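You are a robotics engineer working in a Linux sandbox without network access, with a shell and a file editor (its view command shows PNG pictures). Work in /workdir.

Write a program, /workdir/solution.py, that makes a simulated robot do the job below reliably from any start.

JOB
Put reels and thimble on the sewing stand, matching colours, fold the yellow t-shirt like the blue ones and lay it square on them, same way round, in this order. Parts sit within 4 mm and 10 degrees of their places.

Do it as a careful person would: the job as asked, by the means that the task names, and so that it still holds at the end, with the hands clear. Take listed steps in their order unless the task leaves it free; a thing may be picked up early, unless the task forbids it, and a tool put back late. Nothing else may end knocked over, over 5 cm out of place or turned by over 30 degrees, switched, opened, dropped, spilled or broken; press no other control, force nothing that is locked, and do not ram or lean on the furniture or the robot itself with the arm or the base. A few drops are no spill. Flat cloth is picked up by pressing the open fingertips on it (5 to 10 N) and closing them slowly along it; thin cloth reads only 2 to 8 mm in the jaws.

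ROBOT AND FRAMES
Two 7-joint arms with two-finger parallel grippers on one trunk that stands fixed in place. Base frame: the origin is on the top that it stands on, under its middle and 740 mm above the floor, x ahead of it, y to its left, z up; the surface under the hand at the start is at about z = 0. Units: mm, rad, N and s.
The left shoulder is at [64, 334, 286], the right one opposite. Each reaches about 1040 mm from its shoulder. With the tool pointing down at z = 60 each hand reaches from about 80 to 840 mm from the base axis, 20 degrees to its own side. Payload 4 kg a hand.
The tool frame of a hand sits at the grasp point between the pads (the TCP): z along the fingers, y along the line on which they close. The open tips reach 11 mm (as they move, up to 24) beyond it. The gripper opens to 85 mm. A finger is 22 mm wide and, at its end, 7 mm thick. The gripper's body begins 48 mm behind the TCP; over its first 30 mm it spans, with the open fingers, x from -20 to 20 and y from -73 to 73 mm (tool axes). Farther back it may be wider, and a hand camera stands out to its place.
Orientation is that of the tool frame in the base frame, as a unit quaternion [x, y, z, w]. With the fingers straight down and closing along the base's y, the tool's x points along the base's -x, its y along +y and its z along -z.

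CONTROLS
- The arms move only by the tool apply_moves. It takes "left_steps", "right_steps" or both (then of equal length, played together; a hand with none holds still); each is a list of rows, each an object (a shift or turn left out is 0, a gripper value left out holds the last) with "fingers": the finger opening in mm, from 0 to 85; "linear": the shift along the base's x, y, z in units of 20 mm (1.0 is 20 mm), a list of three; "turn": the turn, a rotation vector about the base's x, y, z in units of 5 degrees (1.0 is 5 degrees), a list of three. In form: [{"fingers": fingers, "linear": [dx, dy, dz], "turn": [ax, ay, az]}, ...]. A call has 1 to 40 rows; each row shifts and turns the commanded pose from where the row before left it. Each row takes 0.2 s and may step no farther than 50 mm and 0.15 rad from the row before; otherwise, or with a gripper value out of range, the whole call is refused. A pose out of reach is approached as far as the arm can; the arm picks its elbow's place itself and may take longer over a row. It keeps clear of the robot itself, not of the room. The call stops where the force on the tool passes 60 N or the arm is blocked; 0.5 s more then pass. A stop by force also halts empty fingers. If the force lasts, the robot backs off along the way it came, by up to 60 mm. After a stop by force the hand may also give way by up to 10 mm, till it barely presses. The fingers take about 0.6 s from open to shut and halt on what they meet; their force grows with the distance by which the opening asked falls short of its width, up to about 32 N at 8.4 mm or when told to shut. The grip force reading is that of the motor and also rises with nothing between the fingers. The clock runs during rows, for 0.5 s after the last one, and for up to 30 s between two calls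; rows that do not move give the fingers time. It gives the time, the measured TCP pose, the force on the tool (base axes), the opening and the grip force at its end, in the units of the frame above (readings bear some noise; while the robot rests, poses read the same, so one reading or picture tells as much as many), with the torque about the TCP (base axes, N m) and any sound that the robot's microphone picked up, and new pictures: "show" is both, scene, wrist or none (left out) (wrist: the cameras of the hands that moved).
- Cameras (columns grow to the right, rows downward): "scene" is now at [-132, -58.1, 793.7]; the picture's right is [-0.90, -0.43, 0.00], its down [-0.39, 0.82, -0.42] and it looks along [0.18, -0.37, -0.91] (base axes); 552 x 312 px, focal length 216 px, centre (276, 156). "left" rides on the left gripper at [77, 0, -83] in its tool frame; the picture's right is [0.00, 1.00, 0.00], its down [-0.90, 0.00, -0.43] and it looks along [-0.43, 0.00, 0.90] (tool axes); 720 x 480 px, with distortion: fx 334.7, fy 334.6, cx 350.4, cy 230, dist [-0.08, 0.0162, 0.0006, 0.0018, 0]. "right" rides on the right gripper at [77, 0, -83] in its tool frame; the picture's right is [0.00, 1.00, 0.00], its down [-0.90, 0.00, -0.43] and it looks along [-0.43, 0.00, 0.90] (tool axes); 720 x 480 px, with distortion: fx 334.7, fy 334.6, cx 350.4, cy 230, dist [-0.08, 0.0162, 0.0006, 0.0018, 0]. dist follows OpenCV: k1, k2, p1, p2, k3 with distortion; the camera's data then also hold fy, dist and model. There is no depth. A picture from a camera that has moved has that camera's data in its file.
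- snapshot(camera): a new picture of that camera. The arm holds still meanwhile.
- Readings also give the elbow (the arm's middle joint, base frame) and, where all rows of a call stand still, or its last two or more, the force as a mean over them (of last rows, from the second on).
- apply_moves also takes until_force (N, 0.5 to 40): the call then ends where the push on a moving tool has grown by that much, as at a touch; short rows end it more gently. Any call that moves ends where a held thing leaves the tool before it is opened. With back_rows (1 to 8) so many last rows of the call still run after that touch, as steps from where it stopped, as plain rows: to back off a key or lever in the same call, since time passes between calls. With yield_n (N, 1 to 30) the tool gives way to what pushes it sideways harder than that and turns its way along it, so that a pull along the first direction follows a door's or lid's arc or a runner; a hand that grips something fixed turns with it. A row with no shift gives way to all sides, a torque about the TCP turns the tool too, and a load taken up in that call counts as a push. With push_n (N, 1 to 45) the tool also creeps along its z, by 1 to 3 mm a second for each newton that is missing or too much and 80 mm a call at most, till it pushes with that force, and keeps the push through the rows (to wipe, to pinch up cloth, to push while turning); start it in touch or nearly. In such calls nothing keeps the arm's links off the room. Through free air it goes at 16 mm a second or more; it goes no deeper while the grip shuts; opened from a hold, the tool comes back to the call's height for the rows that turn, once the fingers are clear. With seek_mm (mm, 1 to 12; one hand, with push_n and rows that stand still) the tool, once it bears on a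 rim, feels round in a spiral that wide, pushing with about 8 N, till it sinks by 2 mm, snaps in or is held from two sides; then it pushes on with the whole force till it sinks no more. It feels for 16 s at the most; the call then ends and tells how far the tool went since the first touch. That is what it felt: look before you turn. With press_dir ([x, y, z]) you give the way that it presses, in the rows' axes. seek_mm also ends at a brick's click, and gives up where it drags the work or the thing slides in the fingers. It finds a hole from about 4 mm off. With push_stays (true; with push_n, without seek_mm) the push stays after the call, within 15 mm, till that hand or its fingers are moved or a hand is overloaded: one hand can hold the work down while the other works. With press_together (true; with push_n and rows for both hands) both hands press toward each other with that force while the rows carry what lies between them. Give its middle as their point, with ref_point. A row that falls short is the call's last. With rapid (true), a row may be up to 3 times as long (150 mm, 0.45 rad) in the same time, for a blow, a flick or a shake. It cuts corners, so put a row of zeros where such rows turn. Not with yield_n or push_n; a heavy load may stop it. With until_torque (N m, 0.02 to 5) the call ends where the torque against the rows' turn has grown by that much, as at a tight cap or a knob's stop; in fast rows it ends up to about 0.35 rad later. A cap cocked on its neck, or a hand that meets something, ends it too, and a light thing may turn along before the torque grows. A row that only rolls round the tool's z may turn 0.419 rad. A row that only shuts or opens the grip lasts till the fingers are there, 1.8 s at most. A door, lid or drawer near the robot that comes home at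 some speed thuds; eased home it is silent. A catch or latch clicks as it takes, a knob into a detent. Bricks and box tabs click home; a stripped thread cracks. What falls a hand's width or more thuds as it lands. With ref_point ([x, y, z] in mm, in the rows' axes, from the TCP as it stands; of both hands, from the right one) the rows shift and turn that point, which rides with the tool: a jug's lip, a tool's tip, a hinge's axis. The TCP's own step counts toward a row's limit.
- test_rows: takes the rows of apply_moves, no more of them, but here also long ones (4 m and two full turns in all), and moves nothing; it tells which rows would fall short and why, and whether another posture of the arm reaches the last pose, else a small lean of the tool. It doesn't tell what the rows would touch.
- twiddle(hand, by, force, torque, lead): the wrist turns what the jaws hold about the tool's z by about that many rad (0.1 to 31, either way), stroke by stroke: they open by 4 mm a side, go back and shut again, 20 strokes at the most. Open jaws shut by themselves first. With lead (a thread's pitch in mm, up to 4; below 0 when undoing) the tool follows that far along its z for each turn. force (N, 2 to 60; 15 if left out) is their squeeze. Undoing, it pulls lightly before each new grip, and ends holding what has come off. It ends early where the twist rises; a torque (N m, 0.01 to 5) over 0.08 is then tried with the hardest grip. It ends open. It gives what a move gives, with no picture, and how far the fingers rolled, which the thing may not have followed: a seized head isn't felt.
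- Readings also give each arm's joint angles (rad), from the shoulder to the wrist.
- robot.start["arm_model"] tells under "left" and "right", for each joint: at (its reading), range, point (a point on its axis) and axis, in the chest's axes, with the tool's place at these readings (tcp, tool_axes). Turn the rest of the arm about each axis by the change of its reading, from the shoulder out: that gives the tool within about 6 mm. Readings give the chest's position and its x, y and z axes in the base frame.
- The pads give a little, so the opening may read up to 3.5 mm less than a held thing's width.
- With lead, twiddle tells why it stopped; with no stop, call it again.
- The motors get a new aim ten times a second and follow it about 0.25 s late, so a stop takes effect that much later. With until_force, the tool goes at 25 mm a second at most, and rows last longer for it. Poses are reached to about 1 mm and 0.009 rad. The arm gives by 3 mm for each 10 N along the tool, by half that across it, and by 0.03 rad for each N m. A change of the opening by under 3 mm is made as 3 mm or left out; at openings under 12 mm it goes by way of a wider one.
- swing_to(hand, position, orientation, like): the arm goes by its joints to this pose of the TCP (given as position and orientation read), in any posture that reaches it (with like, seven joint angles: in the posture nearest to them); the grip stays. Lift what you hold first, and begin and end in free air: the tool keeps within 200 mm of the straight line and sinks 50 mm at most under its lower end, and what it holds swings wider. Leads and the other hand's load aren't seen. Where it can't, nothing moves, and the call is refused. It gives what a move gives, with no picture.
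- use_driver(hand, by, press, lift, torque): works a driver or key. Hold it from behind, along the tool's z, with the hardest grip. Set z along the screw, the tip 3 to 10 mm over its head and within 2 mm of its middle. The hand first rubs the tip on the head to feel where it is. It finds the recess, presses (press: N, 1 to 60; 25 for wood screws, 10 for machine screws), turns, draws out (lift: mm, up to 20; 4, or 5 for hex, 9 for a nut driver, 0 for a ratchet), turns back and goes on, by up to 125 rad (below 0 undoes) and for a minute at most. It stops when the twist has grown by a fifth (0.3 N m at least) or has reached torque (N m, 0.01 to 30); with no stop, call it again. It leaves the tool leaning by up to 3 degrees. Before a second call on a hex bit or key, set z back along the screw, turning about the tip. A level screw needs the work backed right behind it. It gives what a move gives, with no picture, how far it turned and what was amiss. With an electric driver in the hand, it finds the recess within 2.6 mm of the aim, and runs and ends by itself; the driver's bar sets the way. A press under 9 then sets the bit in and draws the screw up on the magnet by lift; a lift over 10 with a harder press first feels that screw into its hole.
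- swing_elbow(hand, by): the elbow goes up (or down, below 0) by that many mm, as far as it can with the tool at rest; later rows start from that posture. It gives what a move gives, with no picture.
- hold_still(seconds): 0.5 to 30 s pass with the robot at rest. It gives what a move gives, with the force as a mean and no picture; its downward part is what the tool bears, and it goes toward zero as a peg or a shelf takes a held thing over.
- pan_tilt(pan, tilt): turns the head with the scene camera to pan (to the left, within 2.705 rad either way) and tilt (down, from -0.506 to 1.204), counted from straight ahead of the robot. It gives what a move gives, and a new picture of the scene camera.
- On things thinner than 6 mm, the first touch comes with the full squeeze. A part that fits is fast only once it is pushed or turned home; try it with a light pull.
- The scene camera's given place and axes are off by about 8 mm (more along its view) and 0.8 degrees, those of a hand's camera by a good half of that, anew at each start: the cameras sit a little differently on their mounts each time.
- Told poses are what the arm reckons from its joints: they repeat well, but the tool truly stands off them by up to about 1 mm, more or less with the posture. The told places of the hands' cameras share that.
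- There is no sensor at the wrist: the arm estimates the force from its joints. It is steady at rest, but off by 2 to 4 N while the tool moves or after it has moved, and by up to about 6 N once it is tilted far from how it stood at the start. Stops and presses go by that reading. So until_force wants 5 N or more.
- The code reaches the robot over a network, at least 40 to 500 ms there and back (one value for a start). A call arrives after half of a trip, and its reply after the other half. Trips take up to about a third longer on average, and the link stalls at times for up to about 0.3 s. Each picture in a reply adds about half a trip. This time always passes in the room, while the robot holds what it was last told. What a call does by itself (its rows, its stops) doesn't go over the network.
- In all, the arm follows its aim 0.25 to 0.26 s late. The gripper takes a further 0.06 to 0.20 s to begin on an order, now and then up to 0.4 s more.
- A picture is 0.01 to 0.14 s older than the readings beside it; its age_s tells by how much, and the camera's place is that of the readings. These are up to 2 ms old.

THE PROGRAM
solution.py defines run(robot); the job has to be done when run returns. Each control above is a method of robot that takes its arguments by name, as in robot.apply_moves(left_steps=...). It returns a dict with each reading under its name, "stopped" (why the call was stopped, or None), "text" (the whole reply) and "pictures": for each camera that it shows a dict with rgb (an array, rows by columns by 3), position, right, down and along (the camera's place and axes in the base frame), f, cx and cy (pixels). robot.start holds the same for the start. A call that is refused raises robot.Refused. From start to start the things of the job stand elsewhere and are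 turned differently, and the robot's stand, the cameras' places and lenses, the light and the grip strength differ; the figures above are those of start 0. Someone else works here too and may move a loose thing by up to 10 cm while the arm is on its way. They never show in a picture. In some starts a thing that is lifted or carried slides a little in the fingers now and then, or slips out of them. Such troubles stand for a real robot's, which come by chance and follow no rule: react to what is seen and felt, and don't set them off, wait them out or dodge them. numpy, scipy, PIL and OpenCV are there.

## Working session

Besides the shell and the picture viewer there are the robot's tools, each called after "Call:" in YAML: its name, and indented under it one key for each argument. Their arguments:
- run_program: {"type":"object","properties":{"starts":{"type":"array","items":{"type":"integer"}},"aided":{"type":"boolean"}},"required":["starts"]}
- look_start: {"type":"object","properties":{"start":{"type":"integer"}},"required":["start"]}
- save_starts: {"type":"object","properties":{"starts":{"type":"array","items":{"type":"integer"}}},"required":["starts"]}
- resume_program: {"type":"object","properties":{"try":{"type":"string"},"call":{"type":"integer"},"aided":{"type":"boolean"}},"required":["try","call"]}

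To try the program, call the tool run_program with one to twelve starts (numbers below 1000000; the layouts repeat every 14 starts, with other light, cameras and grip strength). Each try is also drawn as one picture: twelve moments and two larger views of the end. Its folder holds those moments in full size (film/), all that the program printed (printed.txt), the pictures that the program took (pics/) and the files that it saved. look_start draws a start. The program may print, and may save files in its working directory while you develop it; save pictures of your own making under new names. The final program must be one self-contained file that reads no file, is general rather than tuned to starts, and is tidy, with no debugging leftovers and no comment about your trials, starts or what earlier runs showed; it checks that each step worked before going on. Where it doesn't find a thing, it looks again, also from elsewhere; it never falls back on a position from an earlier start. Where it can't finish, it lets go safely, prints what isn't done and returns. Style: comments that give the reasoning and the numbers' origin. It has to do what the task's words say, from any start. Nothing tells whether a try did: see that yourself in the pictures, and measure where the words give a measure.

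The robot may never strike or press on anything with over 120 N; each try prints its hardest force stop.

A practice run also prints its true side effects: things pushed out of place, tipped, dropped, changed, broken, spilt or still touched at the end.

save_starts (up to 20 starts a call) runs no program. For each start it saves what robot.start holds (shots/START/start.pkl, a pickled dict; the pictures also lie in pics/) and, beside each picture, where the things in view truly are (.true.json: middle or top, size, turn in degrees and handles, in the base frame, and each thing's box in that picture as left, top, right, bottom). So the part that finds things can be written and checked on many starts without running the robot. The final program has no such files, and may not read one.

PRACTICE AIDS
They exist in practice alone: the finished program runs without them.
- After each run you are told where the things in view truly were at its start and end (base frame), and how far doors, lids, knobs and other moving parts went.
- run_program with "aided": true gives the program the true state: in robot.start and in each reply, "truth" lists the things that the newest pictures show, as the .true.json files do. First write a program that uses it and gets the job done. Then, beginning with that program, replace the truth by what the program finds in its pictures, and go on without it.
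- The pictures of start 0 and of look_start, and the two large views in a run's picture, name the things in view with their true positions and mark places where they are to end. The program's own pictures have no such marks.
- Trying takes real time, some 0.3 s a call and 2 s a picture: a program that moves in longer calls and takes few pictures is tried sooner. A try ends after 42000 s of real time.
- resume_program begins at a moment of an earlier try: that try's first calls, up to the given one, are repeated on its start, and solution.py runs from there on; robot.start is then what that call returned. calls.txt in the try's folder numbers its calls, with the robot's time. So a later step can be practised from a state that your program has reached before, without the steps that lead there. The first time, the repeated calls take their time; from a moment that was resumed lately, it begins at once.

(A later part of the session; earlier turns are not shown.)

```bash
cd /workdir && cat src/i_shirt.py
```

```text
# ---------------------------------------------------------------- folding

# Where the folds are pinched.  A pinch gathers up some cloth, so they lie a little off the blue shirts' sizes.
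WAIST = 218.0       # from the hem
SIDE_FOLD = 85.0    # from the middle of the neck


class Folding:
    """Spreads the yellow shirt, folds its hem under, and folds its sides under while laying it on the pile.

    Every stage is a pinch with both hands, a lift and a lay; what comes next is decided anew from pictures.
    """

    def __init__(self, scene):
        self.scene, self.body, self.pair = scene, scene.body, Pair(scene)
        self.brink = scene.table.edges[1, 0] + Table.RIM - 5   # where cloth begins to bend over the front edge
        self.spots, self.pile, self.home, self.lane = scene.cloth, None, None, None
        self.stale = 0      # grows with each stage and mishap since the shirt was last taken up as a heap
        self.leeway = 0

    # ---- looking

    def roughly(self, name):
        """Where the pile or the shirt is thought to be.  The note is used up: if it was wrong, the top is searched."""
        if name not in self.spots:
            self.scene.note_cloth(self.scene.survey())
        self.body.room.things.pop("shirt", None)
        if name not in self.spots:
            raise Trouble(f"the {name} is not to be seen")
        return at(self.spots.pop(name))

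    def view_pile(self, spot, kind):
        """The top shirt's outline, at the height where its rounded sides are widest.  The yellow
        one stands highest at its lower edge, so the camera goes nearly over that edge."""
        z, slant, sides = (PILE_HEIGHT + 14, 0.18, [self.pile[2] - np.pi / 2]) if kind == YELLOW else (PILE_HEIGHT - 4, 0, YAWS)
        return Patch([self.scene.look_at(at(spot, z), slant, 430, sides, (0.27, 0.27))], spot, kind, z)

    def find_pile(self, kind=BLUE):
        """Measures the pile's pose from the outline of its top shirt."""
        spot = self.roughly("pile")
        for _ in range(2):
            patch = self.view_pile(spot, kind)
            pose, score = patch.matches(lambda poses, slack: patch.fit(FOLDED, poses, slack), 14 if kind == YELLOW else 4)[0]
            log('   PILE', pose * (1, 1, 57.3), round(score, 2))
            if score > 0.3 and norm(at(patch.middle - spot)) < 50:
                return self.note_pile(pose)
            spot = patch.middle
        raise Trouble("the pile's outline is not clear")

    def note_pile(self, pose):
        spots = placed(combinations((-62, 0, 62), (-25, -78, -132, -185), [0]), pose)
        self.pile, self.spots["pile"] = pose, spots.mean(0)
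        self.body.room.things["pile"] = [(x, y, 38, PILE_HEIGHT + 3) for x, y, _ in spots]

    def look(self):
        for _ in range(3):
            spot = self.roughly("shirt")
            patch = Patch(self.scene.overlook(spot), spot, YELLOW, brink=self.brink)
            self.spots["shirt"] = patch.middle
            if norm(patch.middle - spot) < 70:
                break
        hanging = patch.rim[patch.rim[:, 0] > self.brink + 8]
        if len(hanging) > 40:
            outside = self.scene.look_at(vec(self.brink + Plan.BEND, hanging[:, 1].mean(), -40), 0.85, 330, [0])
            patch = Patch(patch.views + [outside], spot, YELLOW, brink=self.brink)
        return patch

    # ---- the pile

    def stroke(self, middle, shift):
        """How to slide the pile from a place along one of its axes: (cost, hand, waypoints).
        Two fingertips on the lower shirt's side keep it square."""
        body, length, along = self.body, norm(shift), unit(shift)
        # The fingers lean so that they stay clear of a shirt on top; their corners are 10 mm ahead then.
        touch = middle - (12 + (FOLD_HALF if abs(along @ toward(self.pile[2])) > 0.7 else FOLD_LENGTH / 2)) * along
        keys = [Key(at(touch + d * along, z), leaning(bearing(along), 0.55), 85, (25, 2, 25), finger_reach(85), z > 20)
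                for d, z in ((-30, 130), (-30, 9), (length, 9), (length - 30, 9), (length - 30, 130))]
        del body.room.things["pile"]
        options = [(sum(body.posture(h, key)[1] for key in keys), h, keys) for h in HANDS]
        self.note_pile(self.pile)
        return cheapest(options)

    def push(self, goal, kind):
        """Slides the pile, whose top shirt has this colour, till its middle is near a goal."""
        body = self.body
        for _ in range(5):
            middle, axes = placed((0, -FOLD_LENGTH / 2, 0), self.pile), turn(UP, self.pile[2]).T[:2]
            shift = max(((goal - middle) @ axis * axis for axis in axes), key=norm)
            cost, hand, keys = self.stroke(middle, shift)
            log('   PUSH', hand, shift, round(cost, 2))
            if norm(shift) < 28 or cost > 2:
                return
            body.make_way(hand, keys)
            body.travel(hand, keys[0])
            del body.room.things["pile"]
            try:
                body.move({hand: keys[1:]}, step=14)
            finally:
                self.note_pile(self.pile + shift)
                self.find_pile(kind)
        raise Trouble("the pile does not slide as it should")

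    def parking(self):
        """Where the pile is best kept for the time of the work."""
        near, far = sorted((at(arm.shoulder) for arm in self.body.arm.values()), key=lambda foot: norm(foot - self.home))
        # Beyond an arm's foot it is out of the other arm's reach: 88 cm, with the fingers leaning by 45 degrees.
        if norm(far - self.home) > 880 or (abs(self.home[1]) > abs(near[1]) and self.home[0] < near[0] + 130):
            return near + (190, 205 * np.sign(near[1]), 0)
        # Otherwise it only goes aside where the spread shirt would lie on something, which costs 15 or more.
        pose, middle = self.pile, self.spots["pile"]
        options = [(cheapest(self.beds(245, True))[0] - 8, middle)]
        for shift in placed(ring(170, count=4), (0, 0, pose[2])) if options[0][0] > 0 else ():
            if min(self.scene.table.inside(middle + shift), self.body.room.gap(middle + shift, "pile")) > 130:
                strain = self.stroke(middle, shift)[0] + self.stroke(middle + shift, -shift)[0]
                self.note_pile(pose + shift)
                options.append((cheapest(self.beds(245, True))[0] + 4 * strain ** 2, middle + shift))
        self.note_pile(pose)
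        log('   PARKING', [(round(c, 1), p) for c, p in options])
        return cheapest(options)[1]

    def prepare(self):
        self.find_pile()
        if self.home is None:
            self.home = self.spots["pile"]
        self.push(self.parking(), BLUE)
        self.find_lane()

    # ---- spreading

    def find_lane(self):
        """The middle of a strip of the top, along y, on which either hand can trail the shirt."""
        poses = self.scene.table.spots(20, margin=60)
        strip = placed(combinations((-90, 0, 90), np.linspace(-230, 230, 7), [30]), poses)
        hands = placed([(x, side * y, z) for side in (1, -1) for x, y, z in ((0, 270, 200), (40, 330, 285), (50, 450, 330))], poses)
        gaps = np.hstack([np.minimum(self.body.room.gap(strip), self.scene.table.inside(strip)), self.body.room.gap(hands) - 50])
        reach = self.pair.awkward(laid_out([Line(0, 0, 0, 0, 220), Line(0, 0, 0, 0, 0), Line(0, 0, 500, 0, -180)], poses))
        self.lane = poses[np.argmin(reach + ((np.maximum(50 - gaps, 0) / 50) ** 2).sum(1))]

    def free(self, points):
        """Whether cloth can be pinched there: on the flat of the top, with room for the fingers."""
        gap = self.body.room.gap
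        return (self.scene.table.inside(points) > -8) & (gap(points) > 28) & (gap(points + 90 * UP) > 50)

    def approach(self, spots, opening):
        """Brings a hand over the easiest of some (hand, spot); gives that hand and its grip."""
        body = self.body
        options = [(grip_cost(body, h, key) + 0.02 * norm(turn_between(body.axes(h), key.R)), h, key) for h, spot in spots
                   for key in [Key(spot, leaning(yaw), opening, LEVEL, BITE) for yaw in YAWS[::4]]]
        _, hand, key = cheapest(options)
        body.make_way(hand, [key])
        body.travel(hand, key._replace(p=at(key.p, 160)))
        return hand, key

    def grab(self, patch):
        """Takes the shirt anywhere, feeling for it, and from there by a corner."""
        body, spots = self.body, patch.inner(0)[::7]
        room = np.minimum(patch.depth(spots), 55) + 0.3 * np.minimum(body.room.gap(spots, "pile"), 130)
        spot = spots[np.argmax(room - 0.02 * norm(spots - self.lane) + np.minimum(self.scene.table.inside(spots), 0))]
        hand, key = self.approach([(h, at(spot, 50 if body.room.gap(spot) > 30 else 115)) for h in HANDS], 45)
        body.move({hand: key})
        body.shift({hand: -key.p[2] * UP}, step=5, until_force=12)
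        body.grip([hand], 0)
        if not self.pair.holds(hand):
            raise Trouble("the fingers shut on nothing")
        return self.trail(hand, 330)

    def in_lane(self, hand, way, others, ahead=50, fingers=85):
        """Waypoints over the lane for the hand that holds the shirt and for the other, from (toward its side, z)."""
        return {h: [Key(at(self.lane + x * X + SIDE[hand] * along * Y, z), DOWN, opening, LOOSE, BITE) for along, z in rows]
                for h, rows, x, opening in ((hand, way, 0, None), (OTHER[hand], others, ahead, fingers))}

    def trail(self, hand, length):
        """Lets the shirt hang from one hand and draws it along the lane; the other hand takes its far end."""
        body, other = self.body, OTHER[hand]
        self.spots["shirt"] = self.lane
        if body.position(hand)[2] < 200 and norm(at(body.position(hand) - self.lane) * (3, 1, 0)) > 330:
            body.move({hand: Key(at(body.position(hand), 260), None, None, LOOSE)})  # or it would sweep over other things
        body.move(self.in_lane(hand, [(40, max(length - 170, 240))], [(-200, 240)], 25, None))
        # It does no harm if the other arm's elbow stops the hand a little short of the highest point.
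        body.play(body.rows(self.in_lane(hand, [(-200, length + 30)], [(-450, 330)])))
        reply = body.move(self.in_lane(hand, [(40, length - 110), (270, 170)], [(-300, 280), (-120, 220)]), show="wrist")
        points = Patch([self.scene.eyes.view(other, reply["pictures"][other])], self.lane, YELLOW).inner(0)
        away = norm(points - at(body.position(hand))) * ((points - body.position(hand))[:, 1] * SIDE[hand] < 0)
        end = at(points[away > away.max() - 8].mean(0))
        inward = unit(at(body.position(hand) - end))
        self.pair.pinch({other: Key(end + 5 * inward, leaning(bearing(inward) - SIDE[hand] * np.pi / 2), 30, LEVEL, BITE)})
        return other

    def aloft(self, half):
        return Line(*self.lane[:2], 355, 0, half)

    def stretch(self):
        """Pulls the hands apart till the cloth between them is taut; gives its length."""
        self.body.shift({h: SIDE[h] * max(280 - self.pair.line().half, 1) * Y for h in HANDS}, step=4, until_force=6)
        log('   LENGTH', round(2 * self.pair.line().half))
        return 2 * self.pair.line().half

    def spread(self, hand):
        """From one corner, takes the farthest other one too and lays the shirt down between them.  That is mostly
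        its diagonal, which shows collar and sleeves, or the line from cuff to cuff."""
        self.pair.yaws = dict.fromkeys(HANDS, 0.0)
        self.trail(hand, 500)
        self.body.move(self.pair.keys([self.aloft(self.pair.line().half - 5)]))
        self.stretch()
        self.draw_in(cuffs=False)

    def spread_from(self, spots):
        hand, key = self.approach(spots, 30)
        self.pair.pinch({hand: key})
        self.spread(hand)

    def beds(self, half, cuffs):
        """Ways to lay the stretched shirt down toward the robot, as (cost, lines)."""
        # Where the top is narrow, a hem may hang over its edge; collar and sleeves must not, so the rest is heaped.
        for height in (25, 68) if cuffs else (25, 68, 105):
            way = ((-400, 385) if cuffs else (-370, 345), (-275, 237), (0, height), (0, min(height, 68)))
            path = [Line(0, y, z, -np.pi / 2, half - 12) for y, z in way]
            shape = ([(-350, 160, 0, 0.9), (-200, 160, 0, 0.9), (-135, 160, -10, 0), (10, 235, 25, 0)] if cuffs
                     else [(height - 310, 140, 15, 0), (-60, 240, 10, 0), (10, 250, 10, 0)])
            yield from ((cost + height / 20, laid_out(path, site)) for cost, site in self.pair.sites(path, shape))

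    def draw_in(self, cuffs):
        pair, options = self.pair, list(self.beds(self.pair.line().half, cuffs))
        best = (np.inf, None)
        for cost, lines in sorted(options, key=lambda option: option[0]):
            best = cheapest([best, (cost + self.body.effort(pair.keys(lines[:3]), best[0] - cost), lines)])
        lines = best[1]
        log('   SITE', vec(*[o[0] for o in options]), round(best[0], 1), lines[-2])
        self.spots["shirt"] = at(0.38 * lines[0] + 0.62 * lines[-1])
        pair.lay(pair.sweep(pair.line(), lines[0]), lines)

    def flatten(self, patch, pose, face):
        """Hung from its sleeves and drawn in, the shirt lies flat; front up, if its right sleeve is in the right hand."""
        def sleeves(x, y):
            return {h: p for h in HANDS if (p := patch.on_sleeve(pose, (face * SIDE[h] * x, y), self.free)) is not None}

        # Held at the cuffs, the shoulders would flop over as far as the chest; so it is held halfway along the sleeves.
        pair, fold, grips, cuffs = self.pair, None, sleeves(212, -28), sleeves(290, -70)
        if not grips:
            raise Trouble("neither sleeve lies free")
        log('   CUFFS', face, {h: np.int_(seen_from(p, pose))[:2].tolist() for h, p in grips.items()})
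        take = line_through(*grips.values()) if len(grips) == 2 else None
        if take and take.half > 145 and abs(take.angle) < 2.2:
            cost, *fold = pair.plan([(vec(*take), np.array([self.aloft(take.half - 5)]))], patch.middle, 6 + 2 * self.stale, twist=0)
            log('   CHOSEN', round(cost, 1), round(take.angle, 2))
        if not fold:
            # The arms would have to cross.  Hung from the tip of one sleeve, though, the shirt offers its other side.
            reach = {h: norm(p - at(pose)) for h, p in cuffs.items()}
            return self.spread_from([(h, p) for h, p in cuffs.items() if reach[h] > max(reach.values()) - 20])
        pair.yaws = fold[0]
        pair.take(take, 30)
        self.body.move(pair.keys(pair.route(take, patch.middle, fold[2][0])))
        return self.draw_in(cuffs=True) if self.stretch() > 320 else self.spread("left")

    # ---- folding

    def fold(self, middle, yaws, take, lines, **how):
        self.pair.yaws = yaws
        self.pair.take(Line(*take), **how)
        self.spots["shirt"] = at(0.33 * lines[0] + 0.67 * lines[-1])
        self.pair.lay(self.pair.route(take, middle, lines[0]), lines)

    def halve(self, pose, corners):
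        """Lifts the flat shirt across its middle and lays it down with the hem half under the collar half."""
        order = 1 if np.sin(pose[2]) < 0 else -1
        take = laid_out([line_through(*(corners + WAIST * Y)[::order])], pose)[0]
        # Hem and neck touch down together, and are drawn on by 3 cm so that they lie straight.
        way = ((WAIST + 44, WAIST + 14), (WAIST - 25, WAIST - 40), (0, 22))
        path = [Line(0, y, z, order * np.pi / 2, take[4] - 2) for y, z in way]
        middle, best = placed((0, WAIST, 0), pose), (np.inf,)
        shape = [(-12, 160, 20, 0), (60, 215, 10, 0), (180, 175, 0, 0), (WAIST, 100, 0, 0)]
        for cost, site in sorted(self.pair.sites(path, shape), key=lambda option: option[0]):
            lines = laid_out(path, site)
            if abs(site[1]) < 160:
                # Wrists keep 30 cm from their shoulders; between the arms' feet they meet unless they lean ahead.
                lines[:, 5] = np.clip(1.1 - lines[:, 0] / 300, 0, 0.85)
            effort, *fold = self.pair.plan([(take, lines)], middle, best[0] - cost)
            if fold:
                neck = vec(*placed((0, FOLD_LENGTH, 0), site)[:2], site[2])
                after = self.plan_sides(neck, lambda x: -FOLD_LENGTH, best[0] - cost - effort)[0]
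                best = cheapest([best, (cost + effort + after, fold)])
                log('   OPTION', site * (1, 1, 57.3), vec(cost, effort, after))
        log('   CHOSEN', round(best[0], 1), vec(*best[1][0].values()), best[1][2][-1][[0, 1, 3]])
        self.fold(middle, *best[1], opening=30)

    def plan_sides(self, pose, bottom_at, bound=np.inf):
        """A plan to lift the halved shirt along the line of one side fold and lay it on the pile, both sides under."""
        # The hanging side lands on the pile and is laid out as far as its other edge; from there the hands
        # come back over it.  (x, z) of that way, where x points to the pinched side:
        way = [(152, 360), (92, 272), (-26, 258), (-97, 187), (-43, 135), (14, 78), (52, 52), (68, 22)]
        folds = []
        for side, order in combinations((1, -1), (1, -1)):
            bottom = bottom_at(side * SIDE_FOLD)
            target = vec(*placed((0, -(bottom + FOLD_LENGTH) / 2 + 3, 0), self.pile)[:2], self.pile[2])

            def line(x, z):
                return line_through(*[vec(side * x, y, z) for y in (min(-34, 383 + 2 * bottom), bottom + 16)][::int(order)])

            lines = laid_out([line(x, PILE_HEIGHT + z) for x, z in way], target)
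            lines[:-1, 4] -= 2
            folds.append((laid_out([line(SIDE_FOLD, 0)], pose)[0], lines))
        return self.pair.plan(folds, placed((0, -110, 0), pose), bound)

    def finish(self, patch, pose):
        cost, *fold = self.plan_sides(pose, lambda x: patch.span(pose, [x])[1][0])
        log('   CHOSEN', round(cost, 1), vec(*fold[0].values()), fold[1][[0, 1, 3]], fold[2][-1][[0, 1, 3]])
        # The hand at the shoulder has to catch the hem under it too; two layers read up to 3.6 mm, four more.
        shoulder = min(HANDS, key=lambda h: norm(ends(fold[1], h) - at(pose)))
        self.fold(placed((0, -110, 0), pose), *fold, opening=46, press=3.5, least={shoulder: 3.8})

    def pat(self):
        """Presses the springy side folds flat with the open fingertips."""
        body, spots = self.body, placed(combinations((-66, 66), (-150, -60), [PILE_HEIGHT + 63]), self.pile)
        options = [[Key(spot, leaning(self.pile[2] + yaw), 60, LEVEL, finger_reach(60)) for spot in spots] for yaw in (0, np.pi)]
        _, hand, keys = cheapest((sum(grip_cost(body, h, key) for key in keys), h, keys) for h in HANDS for keys in options)
        body.make_way(hand, keys)
        body.travel(hand, keys[0]._replace(p=keys[0].p + 50 * UP))
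        for key in keys:
            body.move({hand: key})
            body.shift({hand: -66 * UP}, step=5, until_force=12)
            body.shift({hand: (key.p - body.position(hand, key.reach))[2] * UP}, step=22)

    # ---- the whole

    def neat(self, leeway):
        """Whether the shirt lies on the pile as asked."""
        patch = self.body.persist(lambda: self.view_pile(placed((0, -FOLD_LENGTH / 2, 0), self.pile), YELLOW))
        self.spots["shirt"], flaws = patch.middle, patch.flaws(self.pile)
        log('   NEAT', {k: round(float(v), 2) for k, v in flaws.items()})
        return max(flaws.values()) < 1 + leeway

    def advance(self):
        """Takes the shirt one stage on from how it lies; tells whether it is done."""
        if self.lane is None:
            self.prepare()
        patch = self.look()
        self.stale += 1
        promising = patch.area > 55000 and self.stale < 13  # halved, the shirt covers 75000 square mm; less is a heap
        if promising and (pose := patch.halved()) is not None:
            self.find_pile()
            self.finish(patch, pose)
            # With each fold, a little more of the margin for measuring is given up, down to the job's own limits.
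            self.stale, self.leeway = 13, min(self.leeway + 0.05, 0.25)
            if not self.neat(self.leeway + 0.2):    # patting mends that much
                return False
            self.body.persist(self.pat)
            return self.neat(self.leeway)
        pose, face = patch.collar() if promising else (None, 0)
        if promising and face >= 0 and (waist := patch.waist()):
            self.halve(*waist)
        elif not promising or self.stale > 9:
            self.stale = 0
            self.spread(self.grab(patch))
        elif face:
            self.flatten(patch, pose, face)
        else:
            self.spread_from([(h, patch.cuff(self.free)) for h in HANDS])
        return False

    def put_down(self):
        """Lowers the shirt, if it hangs, onto the lane and lets go.  Only one hand keeps it, so it cannot be torn,
        and that hand first lifts it by its whole length, so that no part of it stays over an edge."""
        body = self.body
        keeps = sorted((h for h in HANDS if self.pair.holds(h) and body.position(h)[2] > 80), key=lambda h: h in body.jammed)[:1]
        with suppress(Trouble):
            body.grip([h for h in HANDS if h not in keeps], 30)
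            for hand in keeps:
                self.spots["shirt"] = self.lane
                body.jammed.discard(hand)   # mostly it is free once the other arm has gone
                body.persist(lambda: body.move(self.in_lane(hand, [(0, 520), (150, 70)], [(-330, 300)] * 2)))
        with suppress(Trouble):
            self.pair.let_go(HANDS)

    def run(self):
        """Tells whether the shirt ends folded on the pile."""
        for _ in range(60):     # from a heap to a finished fold it takes about seven stages
            try:
                self.body.unjam()
                if self.advance():
                    return True
            except Trouble as trouble:
                log('   TROUBLE', trouble)
                self.stale += 2
                self.put_down()
        return False

    def restore(self, covered):
        """Slides the pile back to where it was found; tells whether it is there, within the 5 cm that the job allows."""
        if self.home is None:
            return True
        self.body.persist(lambda: self.push(self.home, YELLOW if covered else BLUE))
        return norm(placed((0, -FOLD_LENGTH / 2, 0), self.pile) - self.home) < 50
```

```bash
cd /workdir && cat src/h_pair.py src/g_outline.py src/y_run.py src/z_dev.py exp/c8.py
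```

```text
# ---------------------------------------------------------------- cloth in two hands

# Both hands, as the ends of a line: they are `half` mm to either side of (x, y, z) and face along
# `angle`, with the wrists leaning ahead by `lean` and the left hand `rise` mm above the middle.
Line = namedtuple("Line", "x y z angle half lean rise", defaults=(0, 0))
LEVEL = (25, 1, 3)      # firmness that keeps both fingertips equally high
LOOSE = (1, 1, 3)


def ends(lines, hand):
    x, y, z, angle, half, _, rise = np.moveaxis(np.asarray(lines, float), -1, 0)
    return np.stack([x, y, z], -1) + SIDE[hand] * np.stack([-half * np.sin(angle), half * np.cos(angle), rise], -1)


def line_through(left, right):
    across = (left - right) / 2
    return Line(*(left + right) / 2, wrap(bearing(across) - np.pi / 2), norm(across[:2]), 0, across[2])


def laid_out(lines, poses):
    """Lines that are given in a shirt's frame, for the shirt at one pose or at many."""
    lines, poses = np.asarray(lines, float), np.asarray(poses, float)
    result = lines + np.zeros(poses.shape[:-1] + (1, 1))
    result[..., :3], result[..., 3] = placed(lines[:, :3], poses), wrap(lines[:, 3] + poses[..., 2:])
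    return result


class Pair:
    """Pinches cloth and carries it in both hands."""

    def __init__(self, scene):
        self.body, self.table = scene.body, scene.table
        self.yaws = dict.fromkeys(HANDS, 0.0)   # where each hand's camera is, counted from the line's angle

    def line(self):
        return line_through(*(self.body.position(h, BITE) for h in HANDS))

    def holds(self, hand):
        return 0.6 < self.body.opening(hand) < 22

    def keys(self, lines, yaws=None, opening=None):
        """Waypoints for carrying cloth or, with an opening, for pinching it."""
        ways = {h: [] for h in HANDS}
        for line in lines:
            # Aloft, hands that are one behind the other lean to their own sides, so that the forearms do not cross.
            ahead = unit(sum(unit(at(line) - at(arm.shoulder)) for arm in self.body.arm.values()))
            spread = max(85 - line[4] * toward(line[3]) @ ahead, 0) / 310 * np.clip(line[2] / 150 - 0.7, 0, 1)
            for h, yaw in (yaws or self.yaws).items():
                R = turn(ahead, -SIDE[h] * spread) @ turn(UP, line[3]) @ turn(Y, line[5]) @ leaning(yaw)
                ways[h].append(Key(ends(line, h), R, opening, LEVEL if opening else LOOSE, BITE, bool(opening)))
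        return ways

    def cleared(self, line, room):
        """The line moved ahead till the hands have that room from their shoulders, and the cloth 11 cm less from mast and feet."""
        line, posts = vec(*line), np.array(self.body.room.fixed)[:, None, :2]
        while (norm(np.linspace(ends(line, "left"), ends(line, "right"), 7)[:, :2] - posts).min() < room - 110
               or any(norm(at(ends(line, h) - arm.shoulder)) < room for h, arm in self.body.arm.items())):
            line[0] += 10
        return line

    def sweep(self, first, last):
        """Lines from one to another, bowed out so that hands and hanging cloth pass in front of mast and feet."""
        first, last = vec(*first), vec(*last)
        count = int(max(abs(last[3] - first[3]) / 0.5, norm(last[:2] - first[:2]) / 110)) + 1
        return [self.cleared(line, 300) for line in np.linspace(first, last, count + 1)[1:-1]] + [last]

    # ---- planning

    def awkward(self, lines):
        """A quick measure of how hard some lines are to reach, good enough to rank thousands of sites."""
        cost = (np.maximum(np.abs(lines[..., 1]) - 300, 0) / 130) ** 2  # far aside, the next stage is out of reach
        for hand, arm in self.body.arm.items():
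            points = ends(lines, hand)
            near, far = norm(points[..., :2] - arm.shoulder[:2]), norm(points + 150 * UP - arm.shoulder)
            cost += (np.maximum(290 - near, 0) / 120) ** 4 + (np.maximum(far - 700, 0) / 230) ** 4
            cost += (np.maximum(80 - self.body.room.gap(points + 90 * UP), 0) / 30) ** 2
            cost += (np.maximum(35 - self.body.room.gap(points), 0) / 10) ** 2
            cost += (np.maximum(130 - points[..., 0], 0) / 30) ** 2  # in front of mast and feet
            cost += 6 * sum(norm(points - p) < 50 for p in self.body.missed[hand])
        return cost.sum(-1)

    def sites(self, path, shape):
        """For each of a few directions, the best place at which to lay cloth along a path, as (cost, pose).
        The rows of `shape` give, for some y of the path's frame: the cloth's half width, by how much it may
        overlap other things, and which share of an overhang at the front edge is forgiven."""
        along, *columns = np.transpose(shape)
        across, ys = combinations(np.linspace(-1, 1, 9), np.linspace(along[0], along[-1], 6)).T
        halves, spares, droop = (np.interp(ys, along, column) for column in columns)
        cloth = np.stack([across * halves, ys, 0 * ys], 1)
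        # Sagging cloth may brush the pile, but not what could tip; the stretched edge would drag anything along.
        down = np.linspace(path[0], path[-1], 5)
        *swept, taut = np.linspace(ends(down, "left"), ends(down, "right"), 9, axis=1)
        swept = np.array(swept)[:, ::2] * [(1, 1, sag) for sag in (0.7, 0.3, 0.15, 0.3, 0.7)]
        floor, gap = Plan([], self.table.middle, 900, cell=10.0, z=10.0), self.body.room.gap
        free = np.float32(np.minimum(gap(floor.points), self.table.inside(floor.points) + self.table.RIM))
        for angle in np.linspace(-0.7, 0.7, 7):
            poses = self.table.spots(15, [angle - path[-1].angle], margin=-10)
            poses = poses[poses[:, 0] > 100]
            points = placed(cloth, poses)
            points[..., 0] -= droop * np.maximum(points[..., 0] - self.table.edges[1, 0], 0)
            gaps = sample(free, floor.cells(points)) + spares
            costs = ((np.maximum(20 - gaps, 0) / 15) ** 2 + (np.maximum(80 - gaps, 0) / 200) ** 2).sum(1)
            costs += ((np.maximum(30 - gap(placed(swept, poses), "pile"), 0) / 12) ** 2).sum((1, 2))
            costs += 15 * (gap(placed(taut, poses)).min(1) < 12)
            costs += self.awkward(laid_out([*path, 0.75 * down[-1] + 0.25 * down[-2]], poses))
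            yield costs.min(), poses[costs.argmin()]

    def route(self, take, middle, start):
        """Lines that peel cloth up toward its middle and carry it, hanging, to where its laying starts."""
        take, start = Line(*take), Line(*start)
        x, y = (middle[:2] + take[:2]) / 2
        # With one hand behind the other, the near one would rise into the other's forearm: they turn aside.
        inward = abs(np.sin(take.angle)) * (np.clip(y, -200, 200) - y)
        top = start._replace(x=max(x, take.x), y=y + inward, z=start.z + 25, angle=np.clip(take.angle, -1, 1))
        low, top = self.cleared(top._replace(x=x, y=y + inward / 2, z=take.z + 130), 170), self.cleared(top, 230)
        return [low, top, *self.sweep(top, start)]

    def plan(self, folds, middle, bound=np.inf, twist=np.pi / 2):
        """The easiest way to make one of some folds, each a line to pinch and lines to lay: (cost, yaws, *fold).
        The fingers close at the angle `twist` to the line."""
        options = []
        for take, lay in folds:
            for yaws in combinations(*[(twist, twist - np.pi)] * 2):
                yaws = dict(zip(HANDS, yaws))
                grips, keys = self.keys([take], yaws, 30), self.keys([*self.route(take, middle, lay[0]), *lay[1::2]], yaws)
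                ways = {h: grips[h] + keys[h] for h in HANDS}
                options.append((self.body.effort(grips), ways, yaws, take, lay))
        best = (bound,)
        for _, ways, *fold in sorted(options, key=lambda option: option[0]):
            best = cheapest([best, (self.body.effort(ways, best[0]), *fold)])
        return best

    # ---- moving

    def pinch(self, grips, press=0.5, least=None):
        """Sets the open fingertips on cloth that lies at each key's height, and shuts them.  Their lowest corner
        aims `press` mm under that height; the arm gives 1 mm to 3 N.  A hand may have a `least` width to catch."""
        body, hands = self.body, list(grips)
        for heights, deeper in (((110, 40), press), ((40,), press + 2)):
            body.move({h: [grips[h]._replace(p=grips[h].p + z * UP) for z in heights] for h in hands})
            rows = {}
            for h in hands:
                depth = body.position(h, TIP - deeper)[2] - 11 * abs(body.axes(h)[2, 0]) - grips[h].p[2]
                rises = [-0.4 * depth] * 2 + [-0.1 * depth] * 2 + [0.05] * 6 + [5] * 2
                rows[h] = [{"linear": [0, 0, float(rise) / 20], "fingers": grips[h].fingers * (k < 5)} for k, rise in enumerate(rises)]
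            body.play(rows)
            hands = [h for h in hands if not self.holds(h) or body.opening(h) < (least or {}).get(h, 1.8)]
            if not hands:
                return
        if not all(self.holds(h) for h in grips):
            self.let_go(grips)
            raise Trouble("the fingers shut on nothing")

    def take(self, line, opening, **how):
        """Pinches with both hands at the ends of a line."""
        if min(self.body.room.gap(ends(line, h)) for h in HANDS) < 10:
            raise Trouble("the shirt lies on something")
        here, grips = self.line(), {h: keys[0] for h, keys in self.keys([line], opening=opening).items()}
        way = self.sweep(here._replace(half=max(here.half, 150)), line._replace(z=line.z + 200, half=max(line.half, 150)))
        self.body.move({h: [key._replace(p=ends(over, h), firm=LOOSE) for over in way[len(way) // 2 - 1:]]
                        for h, key in grips.items()})
        self.pinch(grips, **how)

    def lay(self, route, lines):
        """Carries the cloth along a route and lays it down."""
        self.body.move(self.keys(route))
        PEEK('hang')
        self.body.move(self.keys(lines[1:]), step=28)
        PEEK('laid')
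        self.let_go(HANDS)
        here = self.line()
        if abs(here.angle) > 0.8:
            # One behind the other, neither hand could leave by itself.
            way = self.sweep(here._replace(z=200, half=max(here.half, 120)), Line(max(here.x, 300), here.y, 300, 0, 150))
            self.body.move({h: [Key(ends(line, h), DOWN, None, LOOSE, BITE) for line in way[len(way) // 2 - 1:]] for h in HANDS})

    def let_go(self, hands, opening=30):
        self.body.grip(hands, opening)
        self.body.shift({h: 30 * UP - 50 * self.body.axes(h)[:, 2] for h in hands}, step=28)


# ---------------------------------------------------------------- seeing the shirts

# A shirt's frame has its origin at the back of the neck, x across and y toward the collar.
# All sizes are measured in pictures.  Outlines run clockwise.
SHIRT_LENGTH, SHIRT_HALF = 405.0, 158.0     # from the neck to the hem, and to the side
FOLD_LENGTH, FOLD_HALF = 201.0, 89.0        # the same for a folded blue shirt


def mirrored(*half):
    """An outline from the points on its side of positive x."""
    half = np.array([at(p) for p in half])
    return np.vstack([half[::-1] * (-1, 1, 1), half])


COLLAR = mirrored((0.5, 1), (30, 4), (52, 11), (62, 2), (FOLD_HALF, -10))
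FOLDED = np.vstack([COLLAR, -mirrored((FOLD_HALF, FOLD_LENGTH), (FOLD_HALF, 25))])
SLEEVE = np.array([at(p) for p in ((FOLD_HALF, -10), (150, -37), (252, -96), (202, -176), (165, -169), (167, -240))])


class Patch:
    """The largest piece of cloth of one colour, as it looks from above."""

    def __init__(self, views, middle, kind, z=4.0, brink=np.inf):
        self.views, self.plan = views, Plan(views, middle, 400, z=z, brink=brink)
        mask = self.plan.patch(self.plan.kinds & kind > 0)
        self.area = mask.sum() * self.plan.cell ** 2
        if self.area < 4000:
            raise Trouble("a shirt is not to be seen")
        cells = np.where(mask, ndimage.distance_transform_edt(mask) - 0.5, 0.5 - ndimage.distance_transform_edt(~mask))
        self.depths = np.float32(cells * self.plan.cell)
        self.rim = self.plan.contour(mask)
        self.middle = (self.rim.min(0) + self.rim.max(0)) / 2

    def depth(self, points):
        """How far inside the outline points are."""
        return sample(self.depths, self.plan.cells(points))

    def inner(self, depth):
        return self.plan.points[self.depths > depth]

    def fit(self, corners, poses, slack):
        """Which share of an edge lies within about `slack` mm of the outline, and runs along it."""
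        points, along = outline(corners, 7, closed=False)
        inner, outer = (self.depth(placed(points + d * np.cross(along, UP), poses)) for d in (3, -3))
        return (np.exp(-((inner + outer) / 2 / slack) ** 2) * np.clip((inner - outer) / 6, 0, 1) ** 2).mean(-1)

    def matches(self, score, slack, yaws=(0, 2 * np.pi)):
        """The frames, with their origins on the outline, that score best, and their scores; the best comes first."""
        poses = np.array([(*p[:2], yaw) for p in self.rim[::len(self.rim) // 300 + 1] for yaw in np.arange(*yaws, 0.08)])
        seeds = peaks(poses, score(poses, 1.8 * slack), -1, 25)[:6]
        return sorted((climb(lambda trials: score(trials, slack), seed, (7, 7, 0.08)) for seed in seeds), key=lambda fit: -fit[1])

    def collar(self, yaws=(0, 2 * np.pi)):
        """The shirt's frame, and the face that shows there: 1 is the front, -1 the back, 0 no collar."""
        def score(poses, slack):
            # The collar's ends stand out like two horns, which chance edges lack.
            horns = (self.depth(placed(mirrored((51, 5)), poses)).min(-1)
                     - self.depth(placed(mirrored((15, 5), (69, 5)), poses)).max(-1))
            sleeves = [[self.fit((edge * (side, 1, 1))[::side], poses, 2.2 * slack)
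                        for edge in (SLEEVE[:3], SLEEVE[2:4], SLEEVE[3:])] for side in (1, -1)]
            return self.fit(COLLAR, poses, slack) + 0.05 * np.clip(horns, -2, 6) + np.cbrt(np.prod(sleeves, 1)).max(0)

        fits = self.matches(score, 4, yaws)
        lines = [self.neckline(pose)[0] if value > 0.55 else 0 for pose, value in fits]
        log('   COLLAR', *[f'{p * (1, 1, 57.3)} {v:.2f} {n:.3f};' for (p, v), n in zip(fits, lines) if v > 0.55 or v == fits[0][1]])
        if max(lines) > 0.025:
            return fits[np.argmax(lines)][0], 1
        # Chance edges score up to 0.86.
        return fits[0][0], int(fits[0][1] > 0.87) * (1 if lines[0] > 0.009 else -1)

    def neckline(self, pose, play=6):
        """How dark the best U-shaped line under the neck is (0.04 on a smooth front, 0.004 at most on the back),
        and the x of its middle, which is looked for within `play` mm."""
        points = placed(np.dstack([*np.meshgrid(np.arange(-100, 101), np.arange(20, -91, -1)), np.full((111, 201), self.plan.z)]), pose)
        view, = nearest_views(self.views[:2], points.mean((0, 1)))    # a third view is a slanting one
        light = cv2.GaussianBlur(sample(view.colour, view.project(points))[..., 2], (0, 0), 1.0)
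        sag, skew, half, power = combinations(np.arange(42, 68, 1.5), np.arange(-12, 13, 3), (57, 61, 65), (2.2, 2.7, 3.3)).T[..., None]
        t = np.linspace(-0.88, 0.88, 45)
        curves = np.stack([100 + t * half + skew * (1 - t * t), 20 + sag * (1 - np.abs(t) ** power)], -1)
        across = unit(np.gradient(curves, axis=1))[..., ::-1] * (-4, 4)

        def darkness(lines):
            valley = np.minimum(sample(light, lines + across), sample(light, lines - across)) - sample(light, lines)
            return np.clip(valley, -0.06, 0.06).mean(1).max()

        return max((darkness(curves + (x, 0)), x) for x in np.arange(-play, play + 1, 1.5))

    def span(self, pose, xs):
        """The y of the upper and of the lower edge at each x of a shirt's frame."""
        ys = np.arange(450.0, -450, -1)
        inside = self.depth(placed(combinations(xs, ys, [0]).reshape(len(xs), -1, 3), pose)) > 0
        return ys[inside.argmax(1)], ys[-1 - inside[:, ::-1].argmax(1)]

    def edging(self):
        """Points just inside the outline, where a pinch catches the edge."""
        return self.plan.points[np.abs(self.depths - 9.5) < 1.5] * (1, 1, 0)

    def on_sleeve(self, pose, aim, free):
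        """The free point of a sleeve's edge next to an aim in the shirt's frame; None if there is none beyond the shoulder."""
        points = self.edging()
        x, y, _ = seen_from(points, pose).T
        ways = np.where((np.sign(aim[0]) * x > 135) & (y > -190) & free(points), np.hypot(x - aim[0], y - aim[1]), np.inf)
        return points[ways.argmin()] if np.isfinite(ways).any() else None

    def cuff(self, free):
        """A guess at a cuff: a sharp corner 7 to 14 cm from a notch like the armpit.  Laid down, sleeves point ahead."""
        def filled(spots, blur):
            return sample(cv2.GaussianBlur(np.float32(self.depths > 0), (0, 0), blur / self.plan.cell), self.plan.cells(spots))

        points, rim = self.edging(), self.rim[::3]
        notch = (filled(rim, 20) * (np.abs(norm(points[:, None] - rim) - 105) < 35)).max(1)
        return points[np.argmax(notch - 2 * filled(points, 55) + points[:, 0] / 2000 + 5 * free(points))]

    def far_end(self, length):
        """The frame of the body's end that faces away from the robot, from so much of both sides, and its score."""
        edge = -mirrored((SHIRT_HALF, 0), (SHIRT_HALF, -length))
        return self.matches(lambda *trial: np.cbrt(np.prod([self.fit(edge[k:k + 2], *trial) for k in range(3)], 0)), 9, (0.7, 2.5))[0]

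    def waist(self):
        """If the body lies flat: the hem's frame, and in it the hem's two ends, set 20 mm in."""
        pose, value = self.far_end(180)
        log('   HEM', pose * (1, 1, 57.3), round(value, 2), self.area)
        # The shoulders lie flopped over.  With cloth up to 302 mm from the hem, the neck stays beyond the waist's pinch.
        if value < 0.55 or self.depth(placed(combinations((-115, 0, 115), (25, 120, 215, 302), [0]), pose)).min() < 0:
            return None
        spots = []
        for side in (-1, 1):
            hem, edge = self.depth(placed([[(side * 130, 12, 0)] * 5, [(side * 140, y, 0) for y in range(150, 200, 10)]], pose))
            spots.append((side * (140 + np.median(edge) - 20), 12 - hem[0], 0))
        return pose, np.array(spots)

    def halved(self):
        """The shirt's frame, if it lies front up with a straight fold at the right length from the neck."""
        xs, (pose, value) = np.arange(-120, 121, 10), self.far_end(30)
        slope, offset = np.polyfit(xs, self.span(pose, xs)[1], 1)
        pose = vec(*placed((0, offset, 0), pose)[:2], pose[2] + slope)
        tops, fold = self.span(pose, xs)
        length = tops[np.abs(xs) < 25].min()
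        if np.abs(fold).max() > 10 or not 190 < length < 223:
            log('   HALVED', round(value, 2), length, np.abs(fold).max())
            return None
        # The hem may peep out a little beyond the neck.
        darkness, x = max(self.neckline(vec(*placed((0, length - peep, 0), pose)[:2], pose[2]), 24) for peep in (0, 8))
        log('   HALVED', round(value, 2), length, np.abs(fold).max(), round(darkness, 3), x)
        return vec(*placed((x, length, 0), pose)[:2], pose[2]) if darkness * value > 0.016 else None

    def flaws(self, pile):
        """By how much the outline misses each rule for a neat fold on the pile, as a share of what is allowed."""
        rim = seen_from(self.rim, pile)[:, :2]
        off = rim - rim.mean(0)
        edges = np.array([[np.median(rim[sign * off[:, k] > np.abs(off[:, 1 - k]), k]) for k in (0, 1)] for sign in (-1, 1)])
        errors = edges - ((-FOLD_HALF, -FOLD_LENGTH), (FOLD_HALF, 2))
        necks = placed(combinations([edges[:, 0].mean()], edges[1, 1] + (-16, -8, 0), [0]), pile)
        lines = [self.neckline(vec(*neck[:2], pile[2]), 15)[0] for neck in necks]
        log('   EDGES', errors.ravel(), np.abs(edges - (rim.min(0), rim.max(0))).ravel(), np.array(lines) * 1000)
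        # The job allows 25 mm and, for what sticks out, 15 mm; a fifth is kept for the error of measuring.
        # The blue shirts' rounded sides leave their size open by 0 to 10 mm more, which narrows that window to 5 +- 16.
        return {"edges": np.abs(errors).max() / 20, "size": np.abs(errors[1] - errors[0] - 5).max() / 16,
                "sticking out": np.abs(edges - (rim.min(0), rim.max(0) - (0, 10))).max() / 12,
                "corners": (1 - self.area / np.prod(edges[1] - edges[0])) / 0.07, "collar": 0.018 / max(*lines, 1e-3),
                "pile moved": np.count_nonzero(self.plan.kinds[self.depths < -12] == BLUE) * self.plan.cell ** 2 / 2800}


# ---------------------------------------------------------------- the job

def run(robot):
    scene = Scene(robot)
    parts, folded, restored = [*THREADS, "thimble"], False, True
    try:
        sewing = Sewing(scene, scene.body.persist(scene.explore))
        parts = sewing.run()
        if sewing.stand:
            scene.body.room.things["stand"] = [(*sewing.stand.middle[:2], 72, 80)]  # cloth keeps a wider berth than fingers
        folding = Folding(scene)
        folded, restored = folding.run(), False
        restored = folding.restore(folded)
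        parts = sewing.run(doubt=True)  # the shirt may have brushed the stand
    except Trouble as trouble:
        print("Stopped:", trouble)
    if parts:
        print("Not on the stand:", ", ".join(name if name == "thimble" else name + " reel" for name in parts))
    if not folded:
        print("The yellow t-shirt does not lie folded on the pile.")
    if not restored:
        print("The pile is not back where it was.")


# ================= development only
import os, time, json, builtins, pickle, traceback
np.set_printoptions(precision=1, suppress=True, linewidth=160)
_LOG = []
def log(*a):
    if not os.path.exists('.link'): return builtins.print(*a)
    if not _LOG: _LOG.append(open('log.txt', 'w'))
    builtins.print(*a, file=_LOG[0], flush=True)
T0 = time.time(); LIMIT = [1e9]
class TimeUp(BaseException): pass
class Spy:
    def __init__(s, robot):
        s._r = robot; s.start = robot.start; s.Refused = robot.Refused; s.n = 0; s.k = 0; s.truth = {}; s.t = robot.start.get('time_s', 0); s.tag = ''; s.st = {}; s.extra = {}
        if 'left_position' not in s.start: s.start = dict(s.start, **{k: v for k, v in robot.hold_still(seconds=0.5).items() if k != 'pictures'})
        if 'arm_model' not in s.start: s.start = dict(s.start, arm_model=ARM_MODEL)
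        s.note(s.start); globals()['SPY'] = s
    def note(s, r):
        s.st.update({k: v for k, v in r.items() if k.startswith(('left_', 'right_', 'head'))})
        for t in r.get('truth', []):
            if t['name'] == 'folded blue t-shirt' and t['centre'][2] < 20: continue
            s.truth[t['name']] = t
    def shirt(s):
        t = s.truth.get('yellow t-shirt')
        if t: log('   SHIRT', np.int_(t['own_corners']).tolist(), np.int_(t['neck']).tolist(), t['lies_open'], t['top_z'])
        return t
    def __getattr__(s, name):
        def f(**kw):
            t = time.time(); s.n += 1
            if t - T0 > LIMIT[0]: raise TimeUp()
            try: r = getattr(s._r, name)(**kw)
            except s.Refused as e:
                log(f'#{s.n} {name} REFUSED', e); raise
            s.note(r); who = [f.name for f in traceback.extract_stack()[:-1] if f.name not in ('call', 'play', 'move', 'shift', 'grip', 'snap', 'travel', 'look', '<listcomp>', '<dictcomp>', '<lambda>')][-1]
            hs = [h for h in HANDS if h + '_steps' in kw or kw.get('hand') == h]
            extra = [l[:170] for l in r['text'].split('\n') if not l.startswith(('time_s', 'left_', 'right_', 'chest', 'head', 'taken', 'stopped')) and 'joints allow' not in l]
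            if 'time_s' in r:
                n = len(kw.get(hs[0] + '_steps', [])) if hs else ''
                log(f"#{s.n} {who}{'' if name == 'apply_moves' else ':' + name} {n} t{r['time_s']:.0f} +{r['time_s'] - s.t:.1f} r{time.time() - t:.0f}",
                    *[f"{h[0]}:{np.round(r[h + '_position']).astype(int).tolist()} w{r[h + '_grip_width']} F{r[h + '_ft_force']} q{np.round(r[h + '_joint angles'], 1).tolist()}".replace(', ', ',') for h in hs],
                    (r['stopped'] or '').replace('the force on the tool changed by as much as was asked', 'TOUCH').split('; the commanded')[0][:150], extra or '')
                s.t = r['time_s']
            for cam, pic in r['pictures'].items():
                s.k += 1; nm = f'v{s.k:03d}_{cam}_{s.tag or who}'
                cv2.imwrite(nm + '.png', pic['rgb'][..., ::-1]); log(f'#{s.n} pic', nm)
                json.dump(dict(cam={k: (v.tolist() if hasattr(v, 'tolist') else v) for k, v in pic.items() if k != 'rgb'}, truth=s.truth, call=s.n, st=s.st, **s.extra, **({'fix': {h: EYES.fix[h].tolist() for h in HANDS}} if 'EYES' in globals() else {})), open(nm + '.json', 'w'))
            return r
        return f
ARM_MODEL = {'left': {'at': [0.83671, 0.64839, 0.11659, 0.72867, -0.07138, 1.76732, 2.38377], 'range': [[-3.05433, 3.05433], [-2.19911, 2.19911], [-3.05433, 3.05433], [0.03491, 2.53073], [-3.05433, 3.05433], [-2.04204, 2.04204], [-3.05433, 3.05433]], 'point': [[60.0, 330.0, -128.3], [64.0, 333.6, 0.0], [153.8, 243.5, 167.7], [234.6, 144.5, 335.0], [378.8, -0.6, 375.2], [454.2, -72.2, 395.9], [454.1, -72.3, 228.4]], 'axis': [[0.0, 0.0, -1.0], [0.7425, 0.6699, 0.0], [0.4045, -0.4484, 0.7971], [0.6754, 0.7341, 0.0702], [0.7124, -0.6741, 0.1952], [0.6872, 0.7264, 0.0002], [0.0001, 0.0002, -1.0]], 'slides': [False, False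, False, False, False, False, False], 'tcp': [454.1, -72.2, 86.4], 'tool_axes': [[-1.0, -0.0001, -0.0001], [-0.0001, 1.0, 0.0002], [0.0001, 0.0002, -1.0]]}, 'right': {'at': [-1.35577, 0.4105, 0.31556, 1.40848, -0.12531, 1.34355, -1.46398], 'range': [[-3.05433, 3.05433], [-2.19911, 2.19911], [-3.05433, 3.05433], [0.03491, 2.53073], [-3.05433, 3.05433], [-2.04204, 2.04204], [-3.05433, 3.05433]], 'point': [[60.0, -330.0, -128.3], [54.7, -331.1, 0.0], [66.4, -414.5, 192.9], [90.6, -497.0, 385.1], [75.7, -699.4, 337.1], [65.1, -802.1, 313.2], [64.9, -801.9, 145.7]], 'axis': [[0.0, 0.0, 1.0], [0.977, 0.2133, 0.0], [-0.0851, 0.3899, -0.9169], [0.9895, -0.0752, -0.1238], [0.1019, 0.9688, 0.2261], [0.9946, -0.1041, -0.0022], [0.0021, -0.001, 1.0]], 'slides': [False, False, False, False, False, False, False], 'tcp': [64.6, -801.8, 3.7], 'tool_axes': [[-1.0, -0.0025, 0.0021], [-0.0025, 1.0, 0.001], [-0.0021, 0.001, -1.0]]}}
def PEEK(tag):
    if os.path.exists('.link'):
        old, SPY.tag = SPY.tag, tag; SPY.snapshot(camera='scene'); SPY.tag = old; SPY.shirt()

_run = run
def PEEK(tag): pass
def run(robot):
    LIMIT[0] = SECONDS; last = ['heap']; out = []
    def wrap_(cls, name):
        def deco(g): f = getattr(cls, name); setattr(cls, name, lambda *a, **kw: g(f, *a, **kw))
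        return deco
    @wrap_(Eyes, '__init__')
    def _(f, s, *a): globals()['EYES'] = s; f(s, *a)
    @wrap_(Sewing, 'run')
    def _(f, s, **kw): r = f(s, **kw); out.append(r); return r
    for name in ('grab', 'spread', 'flatten', 'halve', 'finish', 'push', 'pat'):
        @wrap_(Folding, name)
        def _(f, *a, name=name, **kw):
            log('   STAGE', name, round(time.time() - T0)); last[0] = name; out.append(name[:2] + str(round((time.time() - T0) / 60)))
            try: return f(*a, **kw)
            except Trouble as e: last[0] = 'after'; out.append('!' + str(e)[:40]); raise
    @wrap_(Folding, 'look')
    def _(f, s):
        SPY.tag = last[0]; SPY.extra['brink'] = s.brink
        try: return f(s)
        finally: SPY.tag = ''
    @wrap_(Folding, 'neat')
    def _(f, s, leeway):
        SPY.tag = 'end'; SPY.extra['pile'] = s.pile.tolist(); r = f(s, leeway); out.append('NEAT' if r else 'untidy'); SPY.tag = ''; return r
    try: _run(Spy(robot))
    except TimeUp: out.append('TimeUp')
    except Exception: out.append(traceback.format_exc()[-500:])
    finally: print(round(SPY.t), round(time.time() - T0), *out)
SECONDS = 15000
```

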